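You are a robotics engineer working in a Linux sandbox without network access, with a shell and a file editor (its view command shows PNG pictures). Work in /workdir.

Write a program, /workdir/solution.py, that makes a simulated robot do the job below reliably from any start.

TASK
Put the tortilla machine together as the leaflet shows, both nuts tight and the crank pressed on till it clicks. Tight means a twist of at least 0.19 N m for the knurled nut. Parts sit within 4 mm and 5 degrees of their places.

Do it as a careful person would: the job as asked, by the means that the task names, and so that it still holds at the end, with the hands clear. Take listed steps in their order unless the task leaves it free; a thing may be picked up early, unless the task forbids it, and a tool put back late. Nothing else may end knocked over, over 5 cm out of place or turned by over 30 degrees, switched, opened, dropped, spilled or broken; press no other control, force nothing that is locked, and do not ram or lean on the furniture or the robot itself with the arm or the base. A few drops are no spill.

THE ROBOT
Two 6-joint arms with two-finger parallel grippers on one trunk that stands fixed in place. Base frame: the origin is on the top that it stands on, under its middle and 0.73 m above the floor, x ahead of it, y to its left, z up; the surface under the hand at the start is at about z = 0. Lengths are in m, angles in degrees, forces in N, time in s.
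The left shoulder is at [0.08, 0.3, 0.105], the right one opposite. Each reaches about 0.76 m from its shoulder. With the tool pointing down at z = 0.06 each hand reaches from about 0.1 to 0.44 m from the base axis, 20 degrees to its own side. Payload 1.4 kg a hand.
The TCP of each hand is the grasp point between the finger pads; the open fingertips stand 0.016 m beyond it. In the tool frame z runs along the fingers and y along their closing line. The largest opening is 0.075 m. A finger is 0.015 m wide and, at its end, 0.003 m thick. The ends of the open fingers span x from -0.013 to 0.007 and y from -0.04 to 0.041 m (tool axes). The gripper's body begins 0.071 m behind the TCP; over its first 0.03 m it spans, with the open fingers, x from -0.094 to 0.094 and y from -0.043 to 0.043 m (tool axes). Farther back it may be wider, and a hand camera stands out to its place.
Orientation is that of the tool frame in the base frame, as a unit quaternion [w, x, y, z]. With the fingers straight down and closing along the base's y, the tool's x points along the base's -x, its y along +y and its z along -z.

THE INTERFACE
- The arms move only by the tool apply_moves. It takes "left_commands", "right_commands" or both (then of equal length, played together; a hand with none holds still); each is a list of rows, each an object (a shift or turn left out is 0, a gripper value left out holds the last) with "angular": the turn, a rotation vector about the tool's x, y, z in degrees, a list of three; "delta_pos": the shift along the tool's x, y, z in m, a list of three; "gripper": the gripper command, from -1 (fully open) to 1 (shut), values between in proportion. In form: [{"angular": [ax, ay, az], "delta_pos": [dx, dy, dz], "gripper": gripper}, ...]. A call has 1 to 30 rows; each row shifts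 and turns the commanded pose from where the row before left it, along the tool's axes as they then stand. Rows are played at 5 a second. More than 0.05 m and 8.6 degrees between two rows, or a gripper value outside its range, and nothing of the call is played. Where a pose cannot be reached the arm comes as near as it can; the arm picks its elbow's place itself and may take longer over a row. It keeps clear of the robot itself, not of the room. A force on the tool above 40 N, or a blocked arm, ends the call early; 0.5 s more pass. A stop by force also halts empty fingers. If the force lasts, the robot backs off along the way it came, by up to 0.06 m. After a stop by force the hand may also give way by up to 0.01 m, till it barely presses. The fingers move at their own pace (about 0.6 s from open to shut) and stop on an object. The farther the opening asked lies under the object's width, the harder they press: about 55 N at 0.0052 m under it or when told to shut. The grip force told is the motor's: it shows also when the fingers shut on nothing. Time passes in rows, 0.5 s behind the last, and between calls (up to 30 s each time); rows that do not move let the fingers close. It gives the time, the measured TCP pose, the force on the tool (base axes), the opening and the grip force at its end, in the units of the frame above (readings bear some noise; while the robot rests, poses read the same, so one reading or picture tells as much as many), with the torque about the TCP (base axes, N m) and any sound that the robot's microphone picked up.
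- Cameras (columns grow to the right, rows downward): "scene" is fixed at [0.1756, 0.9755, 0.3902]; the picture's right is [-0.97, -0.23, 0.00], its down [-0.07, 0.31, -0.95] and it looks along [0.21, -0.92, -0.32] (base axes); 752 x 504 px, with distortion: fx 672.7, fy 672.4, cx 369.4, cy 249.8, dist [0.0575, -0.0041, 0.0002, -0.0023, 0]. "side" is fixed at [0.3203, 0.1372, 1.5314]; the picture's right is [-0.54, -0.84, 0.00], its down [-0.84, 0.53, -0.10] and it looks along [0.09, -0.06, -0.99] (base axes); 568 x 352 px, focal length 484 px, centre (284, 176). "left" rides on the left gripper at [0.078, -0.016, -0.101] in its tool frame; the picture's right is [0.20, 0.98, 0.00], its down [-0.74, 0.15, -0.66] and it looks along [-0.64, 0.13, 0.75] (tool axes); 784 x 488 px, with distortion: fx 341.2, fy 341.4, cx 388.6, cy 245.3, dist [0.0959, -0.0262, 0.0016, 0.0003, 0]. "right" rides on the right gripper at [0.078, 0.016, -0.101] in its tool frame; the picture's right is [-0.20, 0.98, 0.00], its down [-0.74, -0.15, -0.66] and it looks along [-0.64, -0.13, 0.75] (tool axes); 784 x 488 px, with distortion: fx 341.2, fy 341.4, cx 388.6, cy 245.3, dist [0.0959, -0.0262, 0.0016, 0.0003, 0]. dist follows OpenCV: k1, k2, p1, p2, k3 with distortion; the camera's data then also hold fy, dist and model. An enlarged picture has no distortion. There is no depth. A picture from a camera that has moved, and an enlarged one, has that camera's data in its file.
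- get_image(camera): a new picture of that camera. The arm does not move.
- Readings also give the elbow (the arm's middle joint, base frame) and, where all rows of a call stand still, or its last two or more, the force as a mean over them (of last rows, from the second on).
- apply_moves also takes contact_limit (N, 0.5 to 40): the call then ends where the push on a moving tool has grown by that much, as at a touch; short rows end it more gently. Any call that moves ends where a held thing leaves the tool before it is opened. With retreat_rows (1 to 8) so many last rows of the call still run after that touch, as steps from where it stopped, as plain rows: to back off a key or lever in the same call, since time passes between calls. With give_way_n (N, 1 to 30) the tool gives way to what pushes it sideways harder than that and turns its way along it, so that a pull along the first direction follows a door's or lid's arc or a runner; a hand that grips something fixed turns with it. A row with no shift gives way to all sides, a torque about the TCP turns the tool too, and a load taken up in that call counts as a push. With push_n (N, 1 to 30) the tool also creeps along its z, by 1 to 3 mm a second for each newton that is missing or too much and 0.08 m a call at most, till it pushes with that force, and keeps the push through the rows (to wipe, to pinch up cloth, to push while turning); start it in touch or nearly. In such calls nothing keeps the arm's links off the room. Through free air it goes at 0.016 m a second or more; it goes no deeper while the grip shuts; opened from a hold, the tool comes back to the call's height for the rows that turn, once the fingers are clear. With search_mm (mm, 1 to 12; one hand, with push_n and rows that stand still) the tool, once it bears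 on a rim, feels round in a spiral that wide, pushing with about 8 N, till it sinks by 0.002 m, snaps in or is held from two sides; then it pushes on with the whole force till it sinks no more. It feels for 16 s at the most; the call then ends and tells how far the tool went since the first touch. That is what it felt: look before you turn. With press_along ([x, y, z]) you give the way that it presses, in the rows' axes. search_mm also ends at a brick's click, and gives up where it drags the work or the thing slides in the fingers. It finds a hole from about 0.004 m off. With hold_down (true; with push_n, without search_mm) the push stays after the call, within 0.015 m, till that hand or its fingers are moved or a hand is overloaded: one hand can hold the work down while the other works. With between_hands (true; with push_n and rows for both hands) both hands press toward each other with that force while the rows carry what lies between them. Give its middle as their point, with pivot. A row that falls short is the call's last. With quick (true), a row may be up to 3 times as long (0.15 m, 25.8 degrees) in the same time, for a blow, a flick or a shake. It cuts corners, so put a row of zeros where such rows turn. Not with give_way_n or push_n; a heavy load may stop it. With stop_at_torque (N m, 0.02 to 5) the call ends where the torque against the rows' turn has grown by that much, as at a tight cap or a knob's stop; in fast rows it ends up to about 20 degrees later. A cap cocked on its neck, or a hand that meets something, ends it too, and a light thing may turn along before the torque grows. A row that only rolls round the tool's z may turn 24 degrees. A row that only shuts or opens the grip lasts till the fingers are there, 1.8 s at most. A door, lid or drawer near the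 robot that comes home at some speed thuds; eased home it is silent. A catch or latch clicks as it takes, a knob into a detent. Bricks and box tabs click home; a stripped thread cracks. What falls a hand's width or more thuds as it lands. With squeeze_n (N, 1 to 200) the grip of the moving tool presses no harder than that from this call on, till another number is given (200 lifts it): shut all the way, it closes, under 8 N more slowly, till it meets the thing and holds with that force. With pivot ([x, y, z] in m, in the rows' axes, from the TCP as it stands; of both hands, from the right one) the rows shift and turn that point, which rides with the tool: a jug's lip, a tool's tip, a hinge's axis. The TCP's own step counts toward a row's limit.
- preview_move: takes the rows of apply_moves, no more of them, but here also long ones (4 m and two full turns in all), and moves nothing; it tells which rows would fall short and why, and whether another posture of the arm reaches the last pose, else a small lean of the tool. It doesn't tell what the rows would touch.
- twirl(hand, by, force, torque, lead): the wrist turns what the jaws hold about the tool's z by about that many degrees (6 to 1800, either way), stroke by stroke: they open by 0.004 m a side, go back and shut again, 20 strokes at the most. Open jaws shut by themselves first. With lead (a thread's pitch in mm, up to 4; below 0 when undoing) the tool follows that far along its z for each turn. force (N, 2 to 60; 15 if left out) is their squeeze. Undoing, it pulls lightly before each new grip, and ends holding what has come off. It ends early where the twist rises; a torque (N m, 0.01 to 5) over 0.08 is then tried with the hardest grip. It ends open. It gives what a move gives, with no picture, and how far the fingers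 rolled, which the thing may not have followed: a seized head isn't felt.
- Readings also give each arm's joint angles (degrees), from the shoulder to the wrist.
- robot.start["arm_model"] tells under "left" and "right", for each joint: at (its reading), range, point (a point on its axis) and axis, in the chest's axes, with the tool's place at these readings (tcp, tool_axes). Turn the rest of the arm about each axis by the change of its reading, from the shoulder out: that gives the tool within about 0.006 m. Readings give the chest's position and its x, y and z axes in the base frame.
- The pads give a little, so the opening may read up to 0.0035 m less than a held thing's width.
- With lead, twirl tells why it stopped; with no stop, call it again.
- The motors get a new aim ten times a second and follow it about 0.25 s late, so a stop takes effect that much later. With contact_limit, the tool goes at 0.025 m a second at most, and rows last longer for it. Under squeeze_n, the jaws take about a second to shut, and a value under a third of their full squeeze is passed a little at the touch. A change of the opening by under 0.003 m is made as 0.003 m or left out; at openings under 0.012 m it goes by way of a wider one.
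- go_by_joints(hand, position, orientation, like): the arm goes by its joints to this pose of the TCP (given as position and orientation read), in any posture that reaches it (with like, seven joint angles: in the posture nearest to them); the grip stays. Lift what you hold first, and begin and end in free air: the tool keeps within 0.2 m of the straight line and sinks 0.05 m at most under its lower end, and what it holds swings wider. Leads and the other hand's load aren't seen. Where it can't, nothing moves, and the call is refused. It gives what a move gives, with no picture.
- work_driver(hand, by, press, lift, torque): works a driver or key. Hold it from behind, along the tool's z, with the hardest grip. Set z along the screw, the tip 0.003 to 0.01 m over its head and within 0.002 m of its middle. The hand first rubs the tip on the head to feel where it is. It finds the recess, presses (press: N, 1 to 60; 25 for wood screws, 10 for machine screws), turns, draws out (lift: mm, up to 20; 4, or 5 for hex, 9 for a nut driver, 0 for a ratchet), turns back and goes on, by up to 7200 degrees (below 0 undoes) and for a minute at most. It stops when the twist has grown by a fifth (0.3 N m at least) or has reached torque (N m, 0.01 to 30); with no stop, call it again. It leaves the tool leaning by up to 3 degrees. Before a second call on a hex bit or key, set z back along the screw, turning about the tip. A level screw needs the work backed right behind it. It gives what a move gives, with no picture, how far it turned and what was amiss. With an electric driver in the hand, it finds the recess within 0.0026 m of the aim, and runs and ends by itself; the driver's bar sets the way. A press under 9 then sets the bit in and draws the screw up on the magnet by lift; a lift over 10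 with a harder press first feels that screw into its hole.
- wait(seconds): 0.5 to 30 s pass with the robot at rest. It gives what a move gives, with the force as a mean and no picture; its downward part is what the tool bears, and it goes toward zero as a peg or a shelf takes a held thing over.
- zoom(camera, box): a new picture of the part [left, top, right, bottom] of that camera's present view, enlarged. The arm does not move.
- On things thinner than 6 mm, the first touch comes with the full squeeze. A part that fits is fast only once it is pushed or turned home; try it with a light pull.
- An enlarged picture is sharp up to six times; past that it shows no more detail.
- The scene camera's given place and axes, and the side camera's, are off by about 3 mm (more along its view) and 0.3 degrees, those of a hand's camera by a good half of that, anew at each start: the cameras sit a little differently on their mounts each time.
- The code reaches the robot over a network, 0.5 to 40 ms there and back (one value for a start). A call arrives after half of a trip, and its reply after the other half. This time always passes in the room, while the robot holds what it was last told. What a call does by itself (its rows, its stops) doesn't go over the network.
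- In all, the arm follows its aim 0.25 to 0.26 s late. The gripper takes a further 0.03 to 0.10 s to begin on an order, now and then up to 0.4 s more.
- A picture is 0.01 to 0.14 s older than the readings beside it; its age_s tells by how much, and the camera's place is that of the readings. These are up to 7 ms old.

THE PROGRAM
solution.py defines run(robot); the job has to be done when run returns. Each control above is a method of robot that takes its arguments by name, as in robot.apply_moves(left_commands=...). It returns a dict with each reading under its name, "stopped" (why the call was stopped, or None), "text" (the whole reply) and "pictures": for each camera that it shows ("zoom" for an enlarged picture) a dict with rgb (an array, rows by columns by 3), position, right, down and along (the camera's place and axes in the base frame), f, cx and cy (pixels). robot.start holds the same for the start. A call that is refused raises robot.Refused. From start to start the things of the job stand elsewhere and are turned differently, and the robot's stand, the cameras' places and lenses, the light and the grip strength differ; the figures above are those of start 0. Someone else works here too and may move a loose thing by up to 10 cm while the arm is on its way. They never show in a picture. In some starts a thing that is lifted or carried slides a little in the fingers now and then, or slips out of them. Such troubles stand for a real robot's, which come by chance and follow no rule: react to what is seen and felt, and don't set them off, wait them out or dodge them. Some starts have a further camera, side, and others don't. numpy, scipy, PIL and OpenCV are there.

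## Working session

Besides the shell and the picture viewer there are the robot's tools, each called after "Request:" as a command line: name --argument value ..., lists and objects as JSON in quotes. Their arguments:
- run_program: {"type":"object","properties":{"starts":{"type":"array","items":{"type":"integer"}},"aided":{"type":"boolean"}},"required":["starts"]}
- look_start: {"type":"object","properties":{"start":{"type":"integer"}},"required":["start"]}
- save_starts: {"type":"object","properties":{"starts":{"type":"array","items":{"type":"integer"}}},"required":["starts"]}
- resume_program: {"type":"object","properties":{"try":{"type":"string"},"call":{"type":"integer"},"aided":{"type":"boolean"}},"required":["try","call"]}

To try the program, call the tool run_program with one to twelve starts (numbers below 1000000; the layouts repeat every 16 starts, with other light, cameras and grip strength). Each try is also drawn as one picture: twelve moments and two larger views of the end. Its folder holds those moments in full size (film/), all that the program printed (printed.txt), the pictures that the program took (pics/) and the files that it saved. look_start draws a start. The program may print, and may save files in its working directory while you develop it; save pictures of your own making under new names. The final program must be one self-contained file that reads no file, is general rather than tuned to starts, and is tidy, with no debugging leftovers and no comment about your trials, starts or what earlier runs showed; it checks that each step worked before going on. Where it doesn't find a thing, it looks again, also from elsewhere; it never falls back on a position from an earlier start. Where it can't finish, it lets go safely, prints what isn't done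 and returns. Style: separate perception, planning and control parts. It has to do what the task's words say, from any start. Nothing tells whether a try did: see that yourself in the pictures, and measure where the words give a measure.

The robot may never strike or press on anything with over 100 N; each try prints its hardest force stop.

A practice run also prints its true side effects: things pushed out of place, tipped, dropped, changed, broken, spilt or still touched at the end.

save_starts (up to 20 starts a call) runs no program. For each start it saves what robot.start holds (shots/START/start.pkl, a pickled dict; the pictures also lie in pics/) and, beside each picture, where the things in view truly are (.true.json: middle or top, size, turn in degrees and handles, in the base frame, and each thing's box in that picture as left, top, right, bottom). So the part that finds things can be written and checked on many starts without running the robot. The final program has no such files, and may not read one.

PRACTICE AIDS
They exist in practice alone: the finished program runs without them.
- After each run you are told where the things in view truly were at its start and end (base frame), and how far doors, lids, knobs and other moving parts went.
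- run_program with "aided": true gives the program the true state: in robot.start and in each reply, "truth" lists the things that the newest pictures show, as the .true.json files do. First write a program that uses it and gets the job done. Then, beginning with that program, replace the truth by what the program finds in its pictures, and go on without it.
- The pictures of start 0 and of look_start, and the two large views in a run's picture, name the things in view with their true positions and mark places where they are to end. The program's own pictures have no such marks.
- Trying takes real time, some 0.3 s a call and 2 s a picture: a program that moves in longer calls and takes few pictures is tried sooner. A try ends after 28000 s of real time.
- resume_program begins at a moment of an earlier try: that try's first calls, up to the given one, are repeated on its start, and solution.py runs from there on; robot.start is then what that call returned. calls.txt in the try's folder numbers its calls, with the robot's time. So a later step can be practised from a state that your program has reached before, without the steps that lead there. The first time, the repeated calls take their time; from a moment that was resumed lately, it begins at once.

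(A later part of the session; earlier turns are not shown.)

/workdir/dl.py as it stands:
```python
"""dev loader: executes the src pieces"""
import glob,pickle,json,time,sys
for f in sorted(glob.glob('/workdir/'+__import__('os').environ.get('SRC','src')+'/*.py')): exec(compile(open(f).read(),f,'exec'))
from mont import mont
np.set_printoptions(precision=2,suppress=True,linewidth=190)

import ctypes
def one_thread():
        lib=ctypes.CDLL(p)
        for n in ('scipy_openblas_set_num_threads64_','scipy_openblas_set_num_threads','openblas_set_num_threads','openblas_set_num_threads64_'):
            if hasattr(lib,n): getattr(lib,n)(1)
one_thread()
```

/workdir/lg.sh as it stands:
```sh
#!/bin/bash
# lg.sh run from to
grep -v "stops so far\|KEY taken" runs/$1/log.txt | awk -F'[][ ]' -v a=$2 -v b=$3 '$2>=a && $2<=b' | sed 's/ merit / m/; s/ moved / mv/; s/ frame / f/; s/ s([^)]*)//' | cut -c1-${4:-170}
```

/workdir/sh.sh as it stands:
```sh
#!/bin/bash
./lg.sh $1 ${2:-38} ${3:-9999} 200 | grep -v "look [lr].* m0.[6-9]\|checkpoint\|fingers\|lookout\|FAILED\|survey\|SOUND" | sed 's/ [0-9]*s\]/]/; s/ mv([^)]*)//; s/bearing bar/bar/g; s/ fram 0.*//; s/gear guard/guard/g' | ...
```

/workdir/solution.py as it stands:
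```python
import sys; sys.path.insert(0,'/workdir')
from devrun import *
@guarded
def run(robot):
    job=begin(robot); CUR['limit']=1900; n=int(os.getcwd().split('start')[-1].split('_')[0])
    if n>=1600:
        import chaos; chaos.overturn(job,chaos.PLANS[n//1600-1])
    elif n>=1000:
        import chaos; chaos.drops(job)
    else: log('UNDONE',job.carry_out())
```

```bash
cd /workdir && cat src/d_vision.py; cat t61.py
```

```text
# =============================================================================
# Perception: matching a model to one picture
# =============================================================================

DICE = np.random.default_rng(0)

# Hue (degrees in Lab), its spread, and the range of saturation of each coloured tone.
TONES = {"red": (36, 9, 0.68, 2.0), "brown": (44, 12, 0.3, 0.62), "blue": (279, 18, 0.32, 2.0),
         "yellow": (87, 8, 0.6, 2.0), "brass": (78, 16, 0.5, 2.0), "wood": (72, 8, 0.27, 0.48)}


def ramp(values, start, end):
    return np.clip((values - start) / (end - start), 0, 1)


class View:
    """A picture without distortion, and what is read from it."""

    WAYS = 8

    def __init__(self, picture, cast=(1, 1, 1)):
        rgb = picture["rgb"]
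        self.height, self.width = rgb.shape[:2]
        self.focus = np.array([picture["f"], picture.get("fy", picture["f"])])
        self.middle = np.array([picture["cx"], picture["cy"]]) - 0.5
        lens = np.array([[self.focus[0], 0, self.middle[0]], [0, self.focus[1], self.middle[1]], [0, 0, 1]])
        us, vs = cv2.initUndistortRectifyMap(lens, np.array(picture.get("dist", np.zeros(5)), float), None, lens,
                                             (self.width, self.height), cv2.CV_32FC1)
        self.valid = (us > 3) & (us < self.width - 4) & (vs > 3) & (vs < self.height - 4)
        self.valid[:3] = self.valid[-3:] = self.valid[:, :3] = self.valid[:, -3:] = False
        self.rgb = cv2.remap(rgb, us, vs, cv2.INTER_CUBIC, borderMode=cv2.BORDER_REPLICATE)
        balanced = self.rgb.astype(np.float32) / np.float32(255 * np.asarray(cast))
        self.lab = cv2.GaussianBlur(cv2.cvtColor(balanced.clip(0, 1), cv2.COLOR_RGB2Lab), (0, 0), 0.7)

    def pixels(self, points):
        return points[..., :2] / np.maximum(points[..., 2:], 1e-3) * self.focus + self.middle

    def cells(self, points):
        """Row and column of points in the camera's axes; points outside fall on the border."""
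        uv = self.pixels(points) + 0.5
        return (np.clip(uv[..., 1], 0, self.height - 1).astype(np.intp),
                np.clip(uv[..., 0], 0, self.width - 1).astype(np.intp))

    def tones(self, names, cells=...):
        """How well each pixel, or each of those given, fits each tone, from 0 to 1."""
        light, a, b = np.moveaxis(cv2.GaussianBlur(self.lab, (0, 0), 0.8)[cells], -1, 0)
        saturation, hue = np.sqrt(a * a + b * b) / (light + 16), np.degrees(np.arctan2(b, a))

        def fit(name):
            if name in TONES:
                middle, width, low, high = TONES[name]
                return (ramp(180 - np.abs(np.abs(hue - middle) - 180), 2 * width, width)
                        * ramp(saturation, low - 0.1, low) * ramp(saturation, high + 0.1, high))
            if name == "black":
                return ramp(light, 40, 28)
            grey = ramp(saturation, 0.33, 0.22) * ramp(-a / (light + 16), 0.1, 0.05)
            return grey * ramp(light, *{"white": (20, 34), "steel": (12, 22)}[name])

        return np.array([fit(name) for name in names], np.float32).reshape(len(names), *light.shape)

    def slope(self, cells):
        return np.hypot(*(cv2.Sobel(self.lab[..., 0], cv2.CV_32F, *order, scale=1 / 8)[cells] for order in ((1, 0), (0, 1))))

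    def edge_map(self, reach):
        """For each way an edge can run, whether one runs that way within reach pixels."""
        dx, dy = (cv2.Sobel(self.lab, cv2.CV_32F, *order, scale=1 / 8) for order in ((1, 0), (0, 1)))
        xx, yy, xy = (cv2.GaussianBlur(m @ np.ones(3, np.float32), (0, 0), 1.2) for m in (dx * dx, dy * dy, dx * dy))
        power = np.hypot(xx - yy, 2 * xy)
        way = np.arctan2(2 * xy, xx - yy) + np.pi
        layers = np.zeros((self.WAYS, self.height, self.width), np.float32)
        for k in range(self.WAYS):
            layer = power / (power + 3) * ramp(np.cos(way - 2 * np.pi * k / self.WAYS), 0.55, 0.9)
            layers[k] = cv2.GaussianBlur(cv2.dilate(layer, np.ones((reach | 1, reach | 1), np.uint8)), (0, 0), reach / 3)
        return layers - 0.7 * layers.mean(axis=0)

    def free_of(self, covers):
        """The pixels that none of the shapes, given with their poses before the camera, covers."""
        mask = np.zeros((self.height, self.width), np.uint8)
        for shape, place in covers:
            for solid in shape.solids:
                corners = carry(place, solid.corners)
                if corners[:, 2].max() > 0.01:
                    corners[:, 2] = np.maximum(corners[:, 2], 0.005)
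                    cv2.fillConvexPoly(mask, cv2.convexHull(np.round(self.pixels(corners)).astype(np.int32)), 1)
        return self.valid & (cv2.dilate(mask, np.ones((5, 5), np.uint8)) == 0)


def facing_edges(shape, eye):
    rays = eye - shape.points
    first, second = np.sum(rays * shape.normal1, axis=1) > 0, np.sum(rays * shape.normal2, axis=1) > 0
    return np.flatnonzero(np.where(shape.sharp, first | second, first ^ second))


def facing_spots(shape, eye):
    """Spots of a known tone that face the eye; polished steel shows its tone on top alone."""
    facing = np.sum(unit(eye - shape.spots) * shape.spot_normals, axis=1) > 0.2
    mirror = (shape.spot_tones == "steel") & (shape.spot_normals[:, 2] < 0.5)
    return np.flatnonzero(facing & ~mirror & (shape.spot_tones != ""))


def in_sight(view, shape, place, points, covers):
    """Which of the shape's points the picture shows."""
    seen = carry(place, points)
    shown = (seen[:, 2] > 0.02) & view.valid[view.cells(seen)]
    shown[shown] = ~shape.hides(inverse(place)[:3, 3], points[shown])
    for other, where, grow in covers:
        back = inverse(where)
        shown[shown] = ~other.hides(back[:3, 3], carry(back, seen[shown]), grow)
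    return shown


class Edges:
    """The model's visible edges at one pose, and the picture's contrast across each."""

    def __init__(self, view, shape, place, covers, reach):
        chosen = facing_edges(shape, inverse(place)[:3, 3])
        seen = carry(place, shape.points[chosen])
        step = view.pixels(seen + shape.length[chosen, None] * shape.along[chosen] @ place[:3, :3].T) - view.pixels(seen)
        size = np.minimum(np.linalg.norm(step, axis=1), 12)
        keep = np.diff(np.floor(np.r_[0, np.cumsum(size)] / 3)) > 0
        keep[keep] = in_sight(view, shape, place, shape.points[chosen[keep]], covers)
        chosen, seen, along = chosen[keep], seen[keep], unit(step[keep])
        self.reach, self.size, self.pixels = reach, np.maximum(size[keep], 3), view.pixels(seen)
        across = np.c_[-along[:, 1], along[:, 0]]
        rate = np.c_[across, -np.sum(across * seen[:, :2], axis=1) / seen[:, 2]] * view.focus[0] / seen[:, 2:]
        rate = rate @ place[:3, :3]
        self.rates = np.c_[rate, np.cross(shape.points[chosen], rate)]
        if len(chosen):
            line = self.pixels[:, None] + np.arange(-reach - 1, reach + 2)[None, :, None] * across[:, None]
            strips = [cv2.remap(view.lab, (line + aside * along[:, None]).astype(np.float32), None, cv2.INTER_LINEAR,
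                                borderMode=cv2.BORDER_REPLICATE) for aside in (-1.5, 0, 1.5)]
            profile = sum(strips) / 3
            contrast = np.linalg.norm(profile[:, 2:] - profile[:, :-2], axis=2) / 2
            lengthwise = np.linalg.norm(strips[2] - strips[0], axis=2)[:, 1:-1] / 3
            self.contrast = contrast * ramp(lengthwise / (contrast + 0.5), 0.6, 0.25)
            before, here, after = contrast[:, :-2], contrast[:, 1:-1], contrast[:, 2:]
            peak = (here > before) & (here >= after) & (here > 0.8)
            self.offsets = (np.arange(1 - reach, reach)
                            + peak * 0.5 * (before - after) / np.minimum(before - 2 * here + after, -1e-6))
            self.strength = peak * np.minimum(self.contrast[:, 1:-1] / 3, 1.5) ** 1.5

    def best_twist(self, start, cov):
        """Tries twists at random, ever nearer to the best, for the one that lies on most contrast."""
        some = np.arange(0, len(self.rates), max(1, len(self.rates) // 250))
        merit = np.minimum(self.contrast[some] / 3, 1)
        merit -= merit.mean(axis=1, keepdims=True)
        best = start
        for k in range(6):
            soft = cv2.GaussianBlur(merit, (0, 1), max(0.7, self.reach / 10 * 0.7 ** k), sigmaY=0.01)
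            soft[:, [0, -1]] = 0
            twists = best + DICE.normal(size=(1200, 6)) @ np.linalg.cholesky(cov + 1e-14 * np.eye(6)).T
            twists[0] = best
            cells = np.clip(twists @ self.rates[some].T + self.reach + 0.5, 0, 2 * self.reach).astype(np.intp)
            order = np.argsort(-soft[np.arange(len(some)), cells].mean(axis=1))[:40]
            best, cov = twists[order[0]], 0.8 * np.cov(twists[order].T) + 0.05 * cov
        return best

    def pair(self, twist, blur, aside=0.0):
        """The offset of the picture's edge that goes with each sample, and the trust in it."""
        pull = self.strength * np.exp(-0.5 * ((self.offsets - (self.rates @ twist + aside)[:, None]) / blur) ** 2)
        total = pull.sum(axis=1)
        nearest = self.offsets[np.arange(len(pull)), pull.argmax(axis=1)]
        offsets = nearest if blur < 1.6 else (pull * self.offsets).sum(axis=1) / (total + 1e-9)
        return offsets, total / (total + 0.15)


class Match:
    """A fitted pose before the camera, what the edges tell about it, and how well they fit."""

    def __init__(self, place, knowledge=np.zeros((6, 6))):
        self.place, self.knowledge, self.pull = place, knowledge, np.zeros(6)
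        self.support = self.tint = self.clutter = self.length = self.reach = 0.0
        self.taken = False

    @property
    def merit(self):
        return self.support * ramp(self.tint, -0.1, 0.75) * ramp(self.clutter, 1.5, 0.1) * ramp(self.length, 10, 50)

    @property
    def evidence(self):
        """The length of edge (pixels) that fits better than it would by chance."""
        return (self.merit - 0.4) * self.length

    def credible(self, least):
        """The wider the search was, the better a match has to be."""
        return self.merit > least + 0.13 * ramp(self.reach, 8, 30)


def match(view, shape, guess, cov, covers=(), known=False):
    """Fits the shape's edges to the picture, from a guess with the given covariance; a known thing may lie in the dark."""
    prior, place, reach = np.linalg.inv(cov), guess, None
    edges = Edges(view, shape, place, covers, 2)
    if len(edges.size) < 8:
        return Match(guess)
    widest = int(np.clip(2.8 * np.sqrt(np.mean(np.sum(edges.rates @ cov * edges.rates, axis=1))), 6, 56))
    for reach in sorted({widest, max(widest // 2, 5), max(widest // 4, 5), 4}, reverse=True) + [4]:
        edges = Edges(view, shape, place, covers, reach)
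        if len(edges.size) < 8:
            return Match(guess)
        rates, moved, twist = edges.rates, to_twist(inverse(guess) @ place), np.zeros(6)
        if reach > 7:
            twist = edges.best_twist(twist, np.linalg.inv(prior + rates.T @ rates / len(rates) / (reach / 3.5) ** 2))
        for blur in np.geomspace(max(reach / 7, 1.3), max(reach / 12, 0.8), 5):
            offsets, trust = edges.pair(twist, blur)
            weights = trust * edges.size / 8 / blur ** 2
            knowledge = rates.T @ (rates * weights[:, None])
            twist = np.linalg.solve(knowledge + prior, rates.T @ (weights * offsets) - prior @ moved)
        place = place @ from_twist(twist)
    found = Match(place)
    found.knowledge, found.pull = knowledge, rates.T @ (weights * (offsets - rates @ twist))
    found.support = np.average(edges.pair(twist, 0.7)[1], weights=edges.size)
    found.length, found.reach = edges.size.sum(), widest
    spots = facing_spots(shape, inverse(place)[:3, 3])
    spots = spots[in_sight(view, shape, place, shape.spots[spots], covers)]
    cells = rows, columns = view.cells(carry(place, shape.spots[spots]))
    names, which = np.unique(shape.spot_tones[spots], return_inverse=True)
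    fits = np.maximum(view.tones(names, cells)[which, np.arange(len(spots))], known * 0.65 * ramp(view.lab[cells][:, 0], 28, 12))
    telling = np.where(shape.spot_tones[spots] == "black", 20.0, 1.0)
    found.tint = np.average(fits, weights=telling) if len(fits) > 3 else 0.6
    inner = np.linalg.norm(np.c_[columns, rows][:, None] - edges.pixels, axis=2).min(axis=1, initial=99) > 3.5
    inner &= (shape.spot_tones[spots] != "steel") | (shape.spot_normals[spots, 2] > 0.999)
    found.clutter = np.sum(ramp(view.slope(cells)[inner], 2, 4)) / (inner.sum() + 3)
    return found


@functools.lru_cache(maxsize=None)
def sketch(shape, bearing, rise, edge_count=56, spot_count=16):
    """A few edge samples and spots that show when the shape is seen from that direction."""
    bearing, rise = np.radians([bearing, rise])
    eye = shape.centre + 0.3 * np.array([np.cos(bearing) * np.cos(rise), np.sin(bearing) * np.cos(rise), np.sin(rise)])
    edges, spots = facing_edges(shape, eye), facing_spots(shape, eye)
    edges, spots = edges[~shape.hides(eye, shape.points[edges])], spots[~shape.hides(eye, shape.spots[spots])]
    if not len(spots):
        spots = np.flatnonzero(shape.spot_tones != "")
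    lengths = np.cumsum(shape.length[edges])
    return (edges[np.searchsorted(lengths, (np.arange(edge_count) + 0.5) / edge_count * lengths[-1])],
            spots[np.arange(spot_count) * len(spots) // spot_count])


def scan(view, camera, kind, rest, area, free, count=3):
    """The likeliest places on the table for a part lying that way, by its tones and edges."""
    shape, back = kind.shape, inverse(camera)
    step = float(np.clip(shape.radius / 13, 2.5 * MM, 10 * MM))
    grid = np.stack(np.meshgrid(*(np.arange(*ends, step) for ends in area), [4 * MM]), axis=-1).reshape(-1, 3)
    names, counts = np.unique(shape.spot_tones[shape.spot_tones != ""], return_counts=True)
    tones = np.where(free, view.tones(names), np.nan)
    tone_of = np.searchsorted(names, shape.spot_tones).clip(0, len(names) - 1)
    middles = carry(back, grid + carry(rest, shape.centre))
    near = max(3, int(0.8 * shape.radius * view.focus[0] / 0.3)) | 1
    hint = cv2.blur(np.nan_to_num(tones[counts.argmax()]), (near, near))[view.cells(middles)]
    inside = np.all(np.abs(view.pixels(middles) - view.middle) < view.middle + near / 2, axis=1)
    grid = grid[inside & (hint > 0.04) & (middles[:, 2] > 0.04) & (np.linalg.norm(middles, axis=1) < 0.52)]
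    if not len(grid):
        return []
    edges = np.where(free, view.edge_map(max(3, int(1.3 * step * view.focus[0] / 0.3))), np.nan)
    round_one = kind.axis is not None and abs(rest[2, kind.axis]) > 0.99
    sweep = 360 / len(kind.same) if abs(rest[2, 2]) > 0.99 else 360
    found = []
    for yaw in [0] if round_one else np.linspace(0, sweep, int(np.radians(sweep) * shape.radius / step / 1.7), False):
        way = turn(z=yaw) @ rest
        rays = unit((camera[:3, 3] - grid - carry(way, shape.centre)) @ way[:3, :3])
        codes = (np.round(np.degrees(np.arctan2(rays[:, 1], rays[:, 0])) / 15) * 100
                 + np.round(np.degrees(np.arcsin(rays[:, 2])) / 15) + 50).astype(int)
        codes, which = np.unique(codes, return_inverse=True)
        sketches = [sketch(shape, code // 100 * 15, (code % 100 - 50) * 15) for code in codes]
        origins, before = (grid @ back[:3, :3].T).astype(np.float32), back @ way
        spots = np.array([s[1] for s in sketches])[which]
        tint = seen_mean(tones[(tone_of[spots], *view.cells(carry(before, shape.spots)[spots] + origins[:, None]))])
        good = np.flatnonzero(tint > 0.4)
        samples = np.array([s[0] for s in sketches])[which[good]]
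        scores = edge_fit(view, edges, shape, before, samples, origins[good]) * ramp(tint[good], 0.1, 0.8)
        found += [(scores[k], pose(grid[good[k]]) @ way) for k in np.argsort(-scores)[:60]]
    best = []
    for score, place in sorted(found, key=lambda entry: -entry[0]):
        if score > 0.12 and len(best) < count and not any(alike(kind, place, other) for _, other in best):
            best.append((score, place))
    return best


def edge_fit(view, edges, shape, place, samples, shifts):
    """For each shift of the shape before the camera, how well its edge samples lie on the picture's edges."""
    seen = carry(place, shape.points)[samples] + shifts[:, None]
    along = (shape.along @ place[:3, :3].T)[samples]
    run = along[..., :2] - seen[..., :2] * along[..., 2:] / seen[..., 2:]
    ways = np.round(np.arctan2(run[..., 1], run[..., 0]) / np.pi * View.WAYS).astype(np.intp) % View.WAYS
    return seen_mean(edges[(ways, *view.cells(seen))])


def seen_mean(values):
    """The mean of each row over the samples in sight; rows that are largely hidden count less."""
    shown = np.isfinite(values).sum(axis=1)
    return np.nansum(values, axis=1) / np.maximum(shown, 0.6 * values.shape[1])


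def alike(kind, a, b, leeway=1.0):
    apart = np.linalg.norm(carry(a, kind.shape.centre) - carry(b, kind.shape.centre))
    return (apart < leeway * (0.2 * kind.shape.radius + 5 * MM)
            and gap(nearest_twin(kind, a, b), b)[1] < 20 * leeway)
"""offline: why a toppled part is not found. run cp_after first last kind x y z"""
from replay import *
import dl
def setup(run,cp,a,b):
    class R: start=None; Refused=Exception
    job=load('runs/%s/st/%d.pkl'%(run,cp),Proxy(R)); w=job.world; s=job.sight; shots=[]
    for n,f in sorted(pictures(run).items()):
        if a<n<=b:
            hand='left' if 'left' in f else 'right'; p=picture(f); w.follow_picture(hand,p); w.tools[hand].opening=0.; view=s.view(hand,p); s.track_all(hand,view); shots.append(Shot(s,hand,view))
    return job,w,s,shots
if __name__=='__main__':
    run,cp,a,b=sys.argv[1],*map(int,sys.argv[2:5]); kind=getattr(dl,sys.argv[5]); c=np.array(list(map(float,sys.argv[6:9])))*1e-3
    job,w,s,shots=setup(run,cp,a,b)
    f=lambda T:'%s t%.0f h%.0f'%((carry(T,kind.shape.centre)*1e3).round().astype(int),np.degrees(np.arccos(T[2,2])),heading(T))
    area=[np.clip([x-.16,x+.16],*e) for x,e in zip(c,TABLE)]; G=[]
    for shot in shots:
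        shot.covers=shot.hands+s.things_before(shot.camera); free=shot.view.free_of([cv[:2] for cv in shot.covers])
        for r,rest in enumerate(kind.rests):
            g=scan(shot.view,shot.camera,kind,rest,area,free); G+=g; print(r,['%.2f %s'%(sc,f(p)) for sc,p in g])
    _m=dl.match
    def m(*a,**k):
        o=_m(*a,**k); print('     m%.2f sup%.2f tint%.2f clut%.2f len%.0f'%(o.merit,o.support,o.tint,o.clutter,o.length),end=''); return o
    dl.match=m
    for sc,p in sorted([g for g in G if np.linalg.norm(carry(g[1],kind.shape.centre)-c)<0.015],key=first,reverse=True)[:3]:
        o=verify(shots,kind,p,5); print('\n',f(p),'->',f(o[1]),'ev %.2f'%o[0])
```

```bash
cd /workdir && cp sol_built_030.py solution.py && ./sh.sh 032_start4814 38 420 | head -120; cat chaos.py | sed -n 1,200p
```

```text
[38] approach: no grasp
[42] approach chaos left c6.2 rel0.0 w18.0 (-6.4 0.0 27.3|0.0 140.0 0.0) MEETING (331.8 -48.7 224.3|-78.1 76.5 23.8)
[54] approach chaos right c2.8 rel0.0 w11.3 (-23.5 0.0 -3.7|0.0 10.0 0.0) 
[64] CHAOS drop bar (203.8 124.3 42.9|47.2 173.4 1.3)
[67] search [203. 124.  42.] ['bar']
[74] searched; missing []
[80] approach bar right c0.3 rel0.0 w18.0 (-3.3 0.0 29.8|0.0 170.0 0.0) 
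[101]  lower 22.5->-1.0: 1.0 [0. 1. 1.]
[106] DONE bar (1.8 -69.3 86.1|-1.1 -0.7 -0.0)
[106]    TRUE [('bar', [326, -136, 119], 90.0, 180), ('bar', [440, 88, 22], -90.0, 0)]
[106] approach: no grasp
[111] approach chaos left c3.1 rel0.0 w18.0 (-3.3 0.0 29.8|0.0 170.0 0.0) MEETING (239.7 -33.9 221.4|-48.5 6.5 6.6)
[123] approach chaos right c1.1 rel0.0 w7.8 (-44.8 -10.0 22.8|10.7 122.0 122.0) 
[133] CHAOS drop bar (410.1 106.7 27.9|-79.5 0.1 0.1)
[136] search [411. 108.  27.] ['bar']
[151] sweep ['bar']
[172] swept; missing []
[172] searched; missing []
[172] approach: no grasp
[172] look again bar
[175]  look l bar m0.49  at (220.4 91.6 -1.0|36.9 -43.2 -85.8)
[178]  look r bar m0.48  at (220.2 91.7 -1.9|35.7 -41.5 -85.8)
[178] approach: no grasp
[178] PRINT bar: the bar cannot be gripped where it seems to lie
[178]    TRUE [('bar', [326, -136, 119], 90.0, 180), ('bar', [416, 113, 16], -90.0, 78)]
[178] search [544.  26.  -3.] ['bar']
[195] searched; missing []
[195] approach: no grasp
[195] look again bar
[198]  look l bar m0.48  at (92.4 166.8 12.9|-1.8 115.9 137.6)
[201] approach: no grasp
[204]  look l bar m0.46  at (91.6 167.5 13.8|-0.5 114.8 138.5)
[206]  look l bar m0.44  at (91.8 167.5 13.6|-0.4 115.0 138.4)
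[206] approach bar left c5.6 rel0.0 w9.9 (-23.5 11.5 10.0|69.3 -69.3 69.3) MEETING (255.4 -61.5 269.4|34.7 -47.3 -22.2)
[211]  look l bar m0.37  at (92.1 167.3 39.0|-4.9 116.4 135.7)
[220] approach bar right c1.5 rel0.0 w18.0 (4.4 0.0 29.2|177.3 0.0 -31.3) 
[244]  lower 22.5->-1.0: 1.2 [1. 2. 1.]
[249] DONE bar (0.1 67.6 86.6|-0.4 0.8 179.9)
[249]    TRUE [('bar', [326, -136, 119], 90.0, 180), ('bar', [325, 1, 100], -90.0, 0)]
[249] approach: no grasp
[254] approach chaos right c7.1 rel0.0 w24.8 (-3.5 -0.4 20.1|-172.1 -9.0 -46.1) MEETING (306.7 61.4 279.9|59.3 96.1 -58.1)
[266] approach chaos left c3.1 rel0.0 w24.8 (-0.3 -0.0 -3.1|-0.5 10.0 6.0) 
[271] CHAOS trouble the nut is not where it was
[283]  lower 7.0->-1.0: 1.8 [-0.  0.  2.]
[288] DONE nut (-0.2 -68.2 119.0|-0.0 -0.6 -29.9)
[288]    TRUE [('nut', [446, 198, 16], -121.0, 0), ('nut', [325, -135, 126], -111.0, 0)]
[288] approach: no grasp
[295] approach chaos left c7.1 rel0.0 w24.8 (-1.0 -1.4 20.6|-150.5 -76.7 -26.5) MEETING (255.3 -61.9 267.6|-85.3 60.2 55.5)
[307] approach chaos right c3.5 rel0.0 w24.8 (-5.5 3.2 -1.5|26.1 -7.0 148.0) 
[317] CHAOS drop nut (347.0 162.0 30.8|-179.2 -0.3 0.6)
[320] search [347. 163.  30.] ['nut']
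[321] KEY right hand out of reach, approached as far as the arm can row 13 (row 13: the arm can't take that pose from this posture
[330] searched; missing []
[330] approach: no grasp
[330] look again nut
[335] approach: no grasp
[340] approach nut left c11.0 rel0.0 w24.8 (0.2 0.1 -3.1|13.1 3.5 -149.5) MEETING (243.6 65.3 276.9|93.1 10.4 50.7)
[348]  look l nut m0.59  at (-81.8 133.0 276.2|92.5 9.5 50.2) -
[352] approach nut right c3.0 rel0.0 w24.8 (-2.8 6.4 18.1|83.5 128.6 -22.4) 
[370]  lower 7.0->-1.0: -0.0 [-1.  1.  3.]
[375] DONE nut (0.4 68.3 118.9|0.1 -0.5 60.0)
[375]    TRUE [('nut', [325, 1, 126], -148.0, 0), ('nut', [325, -135, 126], -111.0, 0)]
"""practice only: opens the fingers in transit, as a slip would"""
from devrun import *
RNG=np.random.default_rng(start_number:=int(os.getcwd().split('start')[-1].split('_')[0]) if 'start' in os.getcwd() else 0)
ARMED=set()
_send=Hands.send
def send(s,hand,rows,**k):
    load=s.world.load(hand)
    if load is not None and load.kind in ARMED and len(rows)>9:
        ARMED.discard(load.kind); n=int(RNG.integers(4,8)); rows=[dict(r) for r in rows]
        rows[n-1].update(s.finger_row(s.world.tools[hand].opening+0.02)); _send(s,hand,rows[:n+2],**k)
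        s.lead[hand],s.wish[hand]=np.zeros(6),s.world.tools[hand].q; s.resume_from_reading(hand,1.0)
        log('SLIP',load.kind.name,'row',n,'from',mm(load.pose)); raise Trouble('slipped')
    return _send(s,hand,rows,**k)
Hands.send=send
def drops(job):
    job.survey(); used=[]
    for seat in job.seats[::-1]:
        try:
            things=[t for t in job.world.all(seat.kind) if t not in used]
            if not things: continue
            ARMED.add(seat.kind)
            try: job.bring(things[0],seat)
            except Trouble as t: log('trouble',t)
            ARMED.clear(); job.free_hand(); before=list(job.world.things); job.search(job.last_seen)
            for t in job.world.things:
                if t not in before:
                    used.append(t); g=choose_grasp(job.world,t,seat)
                    log('FOUND',t.kind.name,mm(t.pose),'tilt %.0f'%np.degrees(np.arccos(t.pose[2,2])),'grasp',g and round(g.cost,1))
            true(seat.name.split()[-1]); save(job,'drop')
        except Trouble as t: log('trouble2',t)
    job.finish()

def topple(job,thing,tilts,height):
    """takes the part and drops it overturned on a free spot"""
    w=job.world; kind=thing.kind; fr=job.frame; variants=[]
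    others=[(o.kind.shape,inverse(o.pose)) for o in w.things if o is not thing and o.kind is not BOARD]
    mid=carry(thing.pose,kind.shape.centre)
    for x,y in itertools.product(np.arange(0.2,0.45,0.03),np.arange(-0.4,0.41,0.04)):
        room=min(-sh.depth(carry(b,np.array([[x,y,0.02]]))).max() for sh,b in others)
        if room>kind.shape.radius*0.8+0.012 or kind is NUT and room>0.03:
            variants.append((np.hypot(x-mid[0],y-mid[1]),x,y))
    spots=sorted(variants)[:8]; variants=[]
    if kind is WHITE:
        P=thing.pose.copy(); P[0,3]=w.all(BLUE)[0].pose[0,3]+0.047; P[2,3]=0.062; spots=[]; variants=[(inverse(fr.pose)@P,0)]
    for d,x,y in spots:
        for yaw in range(0,360,30):
            for t in tilts:
                T=turn(z=yaw)@turn(**t)@pose(-kind.shape.centre); T=shift(x,y,height-carry(T,kind.shape.corners)[:,2].min())@T
                variants.append((inverse(fr.pose)@T,d*3+RNG.uniform(0,1)))
    seat=Seat('chaos',kind,np.eye(4),(6,),variants=variants)
    g=job.approach(thing,seat)
    if g is None:
        lifts,normal=lifting_grips_of(kind),dl.grips_of; dl.grips_of=lambda kind:lifts
        try:
            g=job.approach(thing,seat,normal(kind),choose_relay)
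            if g is None: log('CHAOS no way',kind.name); return
            job.take(thing,g); job.move(g.hand,w.tools[g.hand].joints_at(g.meeting@inverse(thing.place))); job.check_hold(thing,g)
            g=job.approach(thing,seat)
        finally: dl.grips_of=normal
        if g is None: log('CHAOS no way 2',kind.name); return
    job.take(thing,g); job.go(g.hand,w.tools[g.hand].joints_at(job.goal(thing,seat,g,0)))
    log('CHAOS drop',kind.name,mm(thing.pose))
    job.hands.bear(g.hand); job.hands.set_fingers(g.hand,min(g.grip.width+0.035,0.075)); job.hands.set_fingers(g.hand,min(g.grip.width+0.035,0.075)); job.lose(thing)
    job.hands.glide(g.hand,shift(z=0.03)@w.tools[g.hand].pose)
def overturn(job,plan):
    job.survey()
    for k,tilts,height in plan:
        seat=job.seats[k]; hidden=None
        try:
            used=[s.part for s in job.seats]; things=[t for t in job.world.all(seat.kind) if t not in used]
            if len(things)>1: hidden=job.seats[k+1]; hidden.part=things[1]
            if tilts: topple(job,things[0],tilts,height)
            save(job,'toppled')
        except (Trouble,IndexError) as t: log('CHAOS trouble',t)
        job.next_seat=lambda:seat; job.step=lambda seat:job.fit(seat)
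        _save=devrun.save; devrun.save=lambda *a:None
        for _ in range(4):
            job.attempt(seat); true(seat.name.split()[-1])
            if seat.done: break
        if hidden: hidden.part=None
        del job.next_seat,job.step; devrun.save=_save; save(job,'after')
    job.finish()
import devrun
X=lambda *a:[dict(x=v) for v in a]; Y=lambda *a:[dict(y=v) for v in a]
PLANS={0:[(2,X(80,-80),.02),(3,X(180),.014),(4,X(180),.014)],
       1:[(0,X(0),0),(10,X(180),.014)],
       2:[(2,X(180),.014),(3,X(80,-80),.02),(4,X(180),.014),(5,X(180),.014)],
       3:[(7,None,0),(8,Y(139,-139),.014),(6,X(-70),.02)]}
```

```bash
cd /workdir && cat src/b_models.py; sed -n 95,230p src/a_geom.py
```

```text
# =============================================================================
# Models: the parts (in millimetres) and how the leaflet puts them together
# =============================================================================
# The machine's axes: origin on the table midway between the side walls, x from the
# open front to the back stop, y along the rollers toward the gears, z up.

SIDES = (-1, 1)
WALL_Y, WALL_TOP, SLOT_X, AXLE_Z = 68.1, 105.0, 23.55, 79.8
BAR_TOP, STUD_TOP, BOARD_TOP = 112.8, 123.0, 8.0


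def span(side, a, b):
    return sorted((side * a, side * b))


def chamfered(xs, ys, z0, z1, cut, length, *tone):
    """A block whose end at z1 is cut back by cut over the given length."""
    inner = [(low + cut, high - cut) for low, high in (xs, ys)]
    return tapered([(xs, ys, z0), (xs, ys, z1 - np.sign(z1 - z0) * length), (*inner, z1)], *tone)


def frame_shape():
    solids = [box((-74.8, 74.8), (-79.7, 104.3), (0, 11.8), "red"), box((58.7, 66.5), (-62.1, 62.1), (11.8, 25.2), "red")]
    for side in SIDES:
        wall = span(side, WALL_Y - 6, WALL_Y + 6)
        solids.append(box((-50, 50), wall, (11.8, 74.8), "red"))
        solids += [chamfered(xs, wall, 74.8, WALL_TOP, 0.85, 3.2, "red")
                   for xs in ((-50, -29.35), (-17.8, 17.8), (29.35, 50))]
        solids.append(turned(2, [(WALL_TOP, 2.9), (STUD_TOP - 1, 2.9), (STUD_TOP, 2.1)],
                             centre=(0, side * WALL_Y), sides=16))
        solids.append(box(span(side, 53.9, 60.1), (86.6, 103.5), (11.8, 49.7), "red"))
        solids += [box(span(side, 46.1, 53.9), ys, (11.8, 49.7), "red") for ys in ((86.6, 92.5), (97.7, 103.5))]
    return Shape(solids)


def roller_shape(tone, shaft_end):
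    return Shape([turned(1, [(-60, 21.5), (-58.5, 23), (58.5, 23), (60, 21.5)], tone, sides=32),
                  turned(1, [(shaft_end, 4.2), (shaft_end + 1, 4.95), (78, 4.95)], sides=16),
                  turned(1, [(78, 23.2), (85.5, 23.2)], "brass", sides=20)], spacing=2 * MM)


def cradle_shape():
    ends = [span(side, 63, 72.8) for side in SIDES]
    return Shape([box((-11.9, 11.9), ys, (-27, -5), "wood") for ys in ends]
                 + [box(span(side, 5.7, 11.9), ys, (-5, 3.6), "wood") for ys in ends for side in SIDES])


def bar_shape():
    feet = [chamfered(span(side, 18.55, 28.45), (-5.65, 5.65), 18.9, 0, 0.7, 1.7, "brass") for side in SIDES]
    return Shape([box((-50, 50), (-9, 9), (18.9, 26.7), "steel")] + feet,
                 [(2, (x, 0), 4.0, z, facing) for x in (-40, 0, 40) for z, facing in ((26.7, 1), (18.9, -1))],
                 spacing=1.5 * MM)


def nut_shape():
    return Shape([turned(2, [(4.9, 12.4), (15, 12.4)], "brass", sides=32), turned(2, [(0, 7.05), (4.9, 7.05)], "brass")],
                 [(2, (0, 0), 3.3, 15, 1), (2, (0, 0), 3.3, 0, -1)], spacing=1.2 * MM)


def guard_shape():
    return Shape([box((-53, 53), (-2, 2), (0, 98.6), "yellow"), box((-44.1, 44.1), (-10, -2), (95.1, 98.6), "yellow")],
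                 spacing=2 * MM)


def holder_shape():
    return Shape([box((-34.8, 34.8), span(side, 2.5, 10.6), (0, 24), "wood") for side in SIDES])


def hopper_shape():
    solids = []
    for side in SIDES:
        end, length = span(side, 48.05, 51.05), (-48.05, 48.05)
        solids += [box(span(side, 33.9, 36.9), length, (28, 52), "steel"), box((-36.9, 36.9), end, (28, 52), "steel"),
                   box((-39.8, 39.8), end, (11.1, 28), "steel"),
                   tapered([((-26, 26), end, 11.1), ((-20, 20), end, 2.1)], "steel"),
                   tapered([(span(side, 33.9, 36.9), length, 28), (span(side, 17, 20), length, 2.1)], "steel"),
                   box(span(side, 35, 45), (-74, 74), (8, 11.1), "steel")]
        solids += [turned(2, [(0, 1.8), (1.5, 3), (8, 3)], centre=(side * 40, y), sides=16) for y in (-WALL_Y, WALL_Y)]
    return Shape(solids, spacing=2 * MM)


def lid_shape():
    return Shape([box((-38, 38), (-52, 52), (7.8, 12), "brown"),
                  chamfered((-33, 33), (-47.3, 47.3), 7.8, 0, 1.5, 1.5, "brown"),
                  turned(2, [(12, 9.85), (24, 9.85)], "brown"),
                  turned(2, [(24, 9.85), (28.3, 12.7), (33.2, 12.3), (34, 11)], "brown")], spacing=2 * MM)


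def slide_shape():
    return Shape([box((-62, 62), (-60.5, 60.5), (0, 4), "white"), box((59, 62), (-57.5, 57.5), (4, 10.4), "white"),
                  chamfered((-61.8, -56), (-19.2, 19.2), 4, 29.5, 1, 1, "black")]
                 + [box((-62, 62), span(side, 57.5, 60.5), (4, 10.4), "white") for side in SIDES], spacing=2 * MM)


def crank_shape():
    """Origin in the mouth of the bore, the arm along x."""
    return Shape([turned(1, [(-26, 10.05), (0, 10.05)], "steel"), box((0, 54), (-25.2, -20.4), (-5.7, 5.7), "steel"),
                  turned(1, [(-26.4, 7), (-20.4, 7)], "brown", centre=(52.2, 0)),
                  turned(1, [(-66, 9), (-65, 10), (-29.4, 10), (-26.4, 7)], "brown", centre=(52.2, 0))],
                 [(1, (0, 0), 5.45, 0, 1)], spacing=1.5 * MM)


def rack_shape():
    """The towel rack on the wall behind the table: four arms, two with cloths; origin under its hinge."""
    solids = []
    for z, bearing, cloth in ((250, 140, 55), (280, 175, None), (310, 215, 105), (340, 106, None)):
        arm = [turned(0, [(15, 5.5), (355, 5.5)], "steel", centre=(0, z), sides=12),
               turned(0, [(354, 5), (360, 9), (366, 9), (372, 4)], "black", centre=(0, z), sides=12)]
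        if cloth:
            arm.append(tapered([((80, 315), (-9, 9), z + 9), ((70, 325), (-28, 28), cloth)], outline=False))
        solids += [Solid(carry(turn(z=bearing), part.corners / MM), part.tone, part.outline) for part in arm]
    return Shape(solids, spacing=4 * MM)


def gripper_shape(opening):
    """The fingers and the slide behind them, in the tool's axes."""
    layers = (((-6, 5.8), (0, 2.95), 15.5), ((-27, 7.3), (0, 6.55), -12.1),
              ((-44.3, 7.2), (1.6, 14.6), -31.6), ((-62, 7.5), (2.3, 21.4), -48.5))
    solids = [box((-90, 10), (-44, 44), (-78, -52), outline=False)]
    for side in SIDES:
        half = opening / MM / 2
        placed = [(xs, span(side, half + a, half + b), z) for xs, (a, b), z in layers]
        solids += [tapered(placed[k:k + 2], "black") for k in range(3)]
        solids.append(box((-90, 9.5), span(side, half + 1.3, half + 22.4), (-71, -48.5), outline=False))
    return Shape(solids, spacing=1.5 * MM)


def at(x=0.0, y=0.0, z=0.0):
    return shift(x * MM, y * MM, z * MM)


class Kind:
    """A kind of part: its shape, the turns that leave it the same, the ways it can lie, and its weight (N)."""

    def __init__(self, name, shape, same=(), lies=(), axis=None, weight=0.0):
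        self.name, self.shape, self.axis, self.weight = name, shape, axis, weight
        self.same = [np.eye(4), *same]
        self.rests = [self.resting(way) for way in (np.eye(4), *lies)]
        levers = np.sqrt(np.sum(shape.half_size ** 2) - shape.half_size ** 2)
        about = adjoint(pose(shape.centre))
        self.floor = about @ spread(0.15, 0.15, 0.15, *np.degrees(0.3 * MM / levers)) @ about.T

    def resting(self, way):
        """The pose of the part turned that way, its middle over the origin, on the plane z = 0."""
        middle = carry(way, self.shape.centre)
        return shift(-middle[0], -middle[1], -carry(way, self.shape.corners)[:, 2].min()) @ way


HALF_TURN = [turn(z=180)]
FRAME = Kind("frame", frame_shape())
BOARD = Kind("board", Shape([box((-125, 125), (-150, 150), (0, BOARD_TOP), "wood")], spacing=5 * MM), HALF_TURN)
RACK = Kind("towel rack", rack_shape())
CRADLE = Kind("cradle", cradle_shape())
HOLDER = Kind("holder", holder_shape())
WHITE = Kind("white roller", roller_shape("white", -99.5), axis=1, weight=3.0)
BLUE = Kind("blue roller", roller_shape("blue", -77.5), axis=1, weight=3.0)
BAR = Kind("bearing bar", bar_shape(), HALF_TURN, [turn(x=80), turn(x=180)], weight=0.6)
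NUT = Kind("nut", nut_shape(), lies=[turn(x=25), turn(x=50), turn(x=85), turn(x=180)], axis=2, weight=0.4)
GUARD = Kind("gear guard", guard_shape(), lies=[turn(x=-90), turn(x=85)], weight=0.6)
HOPPER = Kind("hopper", hopper_shape(), HALF_TURN, [turn(y=79), turn(x=180)], weight=1.8)
LID = Kind("lid", lid_shape(), HALF_TURN, [turn(y=139)], weight=0.4)
SLIDE = Kind("slide", slide_shape(), lies=[turn(y=171)], weight=0.9)
CRANK = Kind("crank", crank_shape(), lies=[turn(x=180)], weight=0.6)

STANDS = {WHITE: CRADLE, BLUE: CRADLE, GUARD: HOLDER}
STORED = {kind: Kind(kind.name, Shape(kind.shape.solids + stand.shape.solids)) for kind, stand in STANDS.items()}
def adjoint(t):
    """Maps a twist in the axes of t to the same motion in the outer axes."""
    rot, (x, y, z) = t[:3, :3], t[:3, 3]
    out = np.zeros((6, 6))
    out[:3, :3] = out[3:, 3:] = rot
    out[:3, 3:] = np.array([[0, -z, y], [z, 0, -x], [-y, x, 0]]) @ rot
    return out


class Solid:
    """A convex solid, given by its corners in millimetres."""

    def __init__(self, corners, tone=None, outline=True):
        self.corners = np.asarray(corners, float) * MM
        self.tone = tone
        self.outline = outline
        hull = ConvexHull(self.corners)
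        _, first, face = np.unique(np.round(hull.equations * [1, 1, 1, 10], 4) + 0.0, axis=0,
                                   return_index=True, return_inverse=True)
        self.planes = hull.equations[first]
        self.triangles, self.normals = self.corners[hull.simplices], hull.equations[:, :3]
        self.volume = hull.volume
        self.edges = [(*np.delete(hull.simplices[i], k), face[i], face[j])
                      for i, near in enumerate(hull.neighbors) for k, j in enumerate(near)
                      if i < j and hull.equations[i, :3] @ hull.equations[j, :3] < 0.9999]


def box(xs, ys, zs, *tone, **options):
    return Solid(list(itertools.product(xs, ys, zs)), *tone, **options)


def tapered(layers, *tone, **options):
    """The hull of level rectangles, each given as (xs, ys, z)."""
    return Solid([(x, y, z) for xs, ys, z in layers for x in xs for y in ys], *tone, **options)


def circle(axis, centre, radius, level, sides):
    angles = np.arange(sides) * 2 * np.pi / sides
    flat = np.c_[np.cos(angles), np.sin(angles)] * radius + centre
    return np.insert(flat, axis, level, axis=1)


def turned(axis, profile, *tone, centre=(0, 0), sides=24, **options):
    """A solid of revolution; its profile lists (level along the axis, radius)."""
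    return Solid(np.vstack([circle(axis, centre, r, level, sides) for level, r in profile]), *tone, **options)


class Shape:
    """Solids and the rims of their holes, with points sampled on edges and faces."""

    CREASE = np.cos(np.radians(28))

    def __init__(self, solids, holes=(), spacing=2.5 * MM):
        self.solids = solids
        self.planes = np.vstack([s.planes for s in solids])
        self.starts = np.cumsum([0] + [len(s.planes) for s in solids[:-1]])
        self.corners = np.vstack([s.corners for s in solids])
        self.centre = (self.corners.min(0) + self.corners.max(0)) / 2
        self.half_size = np.ptp(self.corners, axis=0) / 2
        self.radius = np.linalg.norm(self.corners - self.centre, axis=1).max()
        ends, normals, owner, nodes = [], [], [], []
        for k, solid in enumerate(solids):
            base = sum(map(len, nodes))
            nodes.append(solid.corners)
            for i, j, f, g in solid.edges if solid.outline else ():
                ends.append((base + i, base + j))
                normals.append(solid.planes[[f, g], :3])
                owner.append(k)
        for axis, centre, radius, level, facing in holes:
            base = sum(map(len, nodes))
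            nodes.append(circle(axis, centre, radius, level, 24) * MM)
            for i in range(24):
                ends.append((base + i, base + (i + 1) % 24))
                normals.append(np.eye(3)[[axis, axis]] * facing)
                owner.append(-1)
        self.nodes = np.vstack(nodes)
        self._sample(np.array(ends, int).reshape(-1, 2), np.array(normals).reshape(-1, 2, 3),
                     np.array(owner, int), spacing)
        self._sprinkle()

    def _sprinkle(self, count=500):
        triangles = np.vstack([s.triangles for s in self.solids])
        normals = np.vstack([s.normals for s in self.solids])
        tones = np.concatenate([[s.tone or ""] * len(s.triangles) for s in self.solids])
        areas = np.linalg.norm(np.cross(*(triangles[:, 1:] - triangles[:, :1]).swapaxes(0, 1)), axis=1)
        chance = np.random.default_rng(0)
        picks = chance.choice(len(areas), count, p=areas / areas.sum())
        spots = np.einsum("ij,ijk->ik", chance.dirichlet((1, 1, 1), count), triangles[picks])
        keep = self.depth(spots + 0.3 * MM * normals[picks]) < 0
        self.spots, self.spot_normals, self.spot_tones = spots[keep], normals[picks][keep], tones[picks][keep]

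    def _sample(self, ends, normals, owner, spacing):
        length = np.linalg.norm(self.nodes[ends[:, 1]] - self.nodes[ends[:, 0]], axis=1)
        count = np.maximum(np.round(length / spacing), 1).astype(int)
        edge = np.repeat(np.arange(len(ends)), count)
        share = (np.arange(len(edge)) - np.repeat(np.cumsum(count) - count, count) + 0.5) / count[edge]
        a, b = self.nodes[ends[edge, 0]], self.nodes[ends[edge, 1]]
        points = a + share[:, None] * (b - a)
        n1, n2 = normals[edge, 0], normals[edge, 1]
        cosine = np.sum(n1 * n2, axis=1, keepdims=True)
        past1, past2 = unit(n2 - cosine * n1), unit(n1 - cosine * n2)
        probe = 0.15 * MM
        beside1 = self.depth(points + probe * (past1 - 0.3 * n1)) > 0
        beside2 = self.depth(points + probe * (past2 - 0.3 * n2)) > 0
        outside = self.depth(points + probe * unit(n1 + n2)) > 0
        hole = owner[edge] < 0
        crease = cosine[:, 0] < self.CREASE
        free = ~outside & ~(crease & (beside1 | beside2))
        nook = crease & outside & (beside1 ^ beside2)
        keep = hole | free | nook
        self.points, self.along = points[keep], unit(b - a)[keep]
        self.normal1, self.normal2 = n1[keep], n2[keep]
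        self.sharp, self.nook = (crease | hole)[keep], (nook & ~hole)[keep]
        self.owner, self.edge = owner[edge][keep], edge[keep]
        self.ends, self.share = ends[edge][keep], share[keep]
        self.length = (length / count)[edge][keep]

    def depth(self, points):
        """How deep points lie inside the shape; outside, about minus their distance."""
        heights = points @ self.planes[:, :3].T + self.planes[:, 3]
        return -np.maximum.reduceat(heights, self.starts, axis=1).min(axis=1)

    def hides(self, eye, points, grow=-0.12 * MM):
        """Which points the shape hides from the eye, all in its own axes."""
        rays = points - eye
        reach = np.clip(rays @ (self.centre - eye) / np.sum(rays * rays, axis=1), 0, 1)
        near = np.linalg.norm(eye + reach[:, None] * rays - self.centre, axis=1) < self.radius + abs(grow)
        hidden = np.zeros(len(points), bool)
        if near.any():
            rate = rays[near] @ self.planes[:, :3].T
            rate[np.abs(rate) < 1e-12] = 1e-12
            meet = (grow - self.planes[:, 3] - self.planes[:, :3] @ eye) / rate
            enter = np.maximum.reduceat(np.where(rate < 0, meet, 0.0), self.starts, axis=1)
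            leave = np.minimum.reduceat(np.where(rate > 0, meet, 1.0), self.starts, axis=1)
            hidden[near] = (np.maximum(enter, 0.0) < np.minimum(leave, 1.0)).any(axis=1)
        return hidden
```

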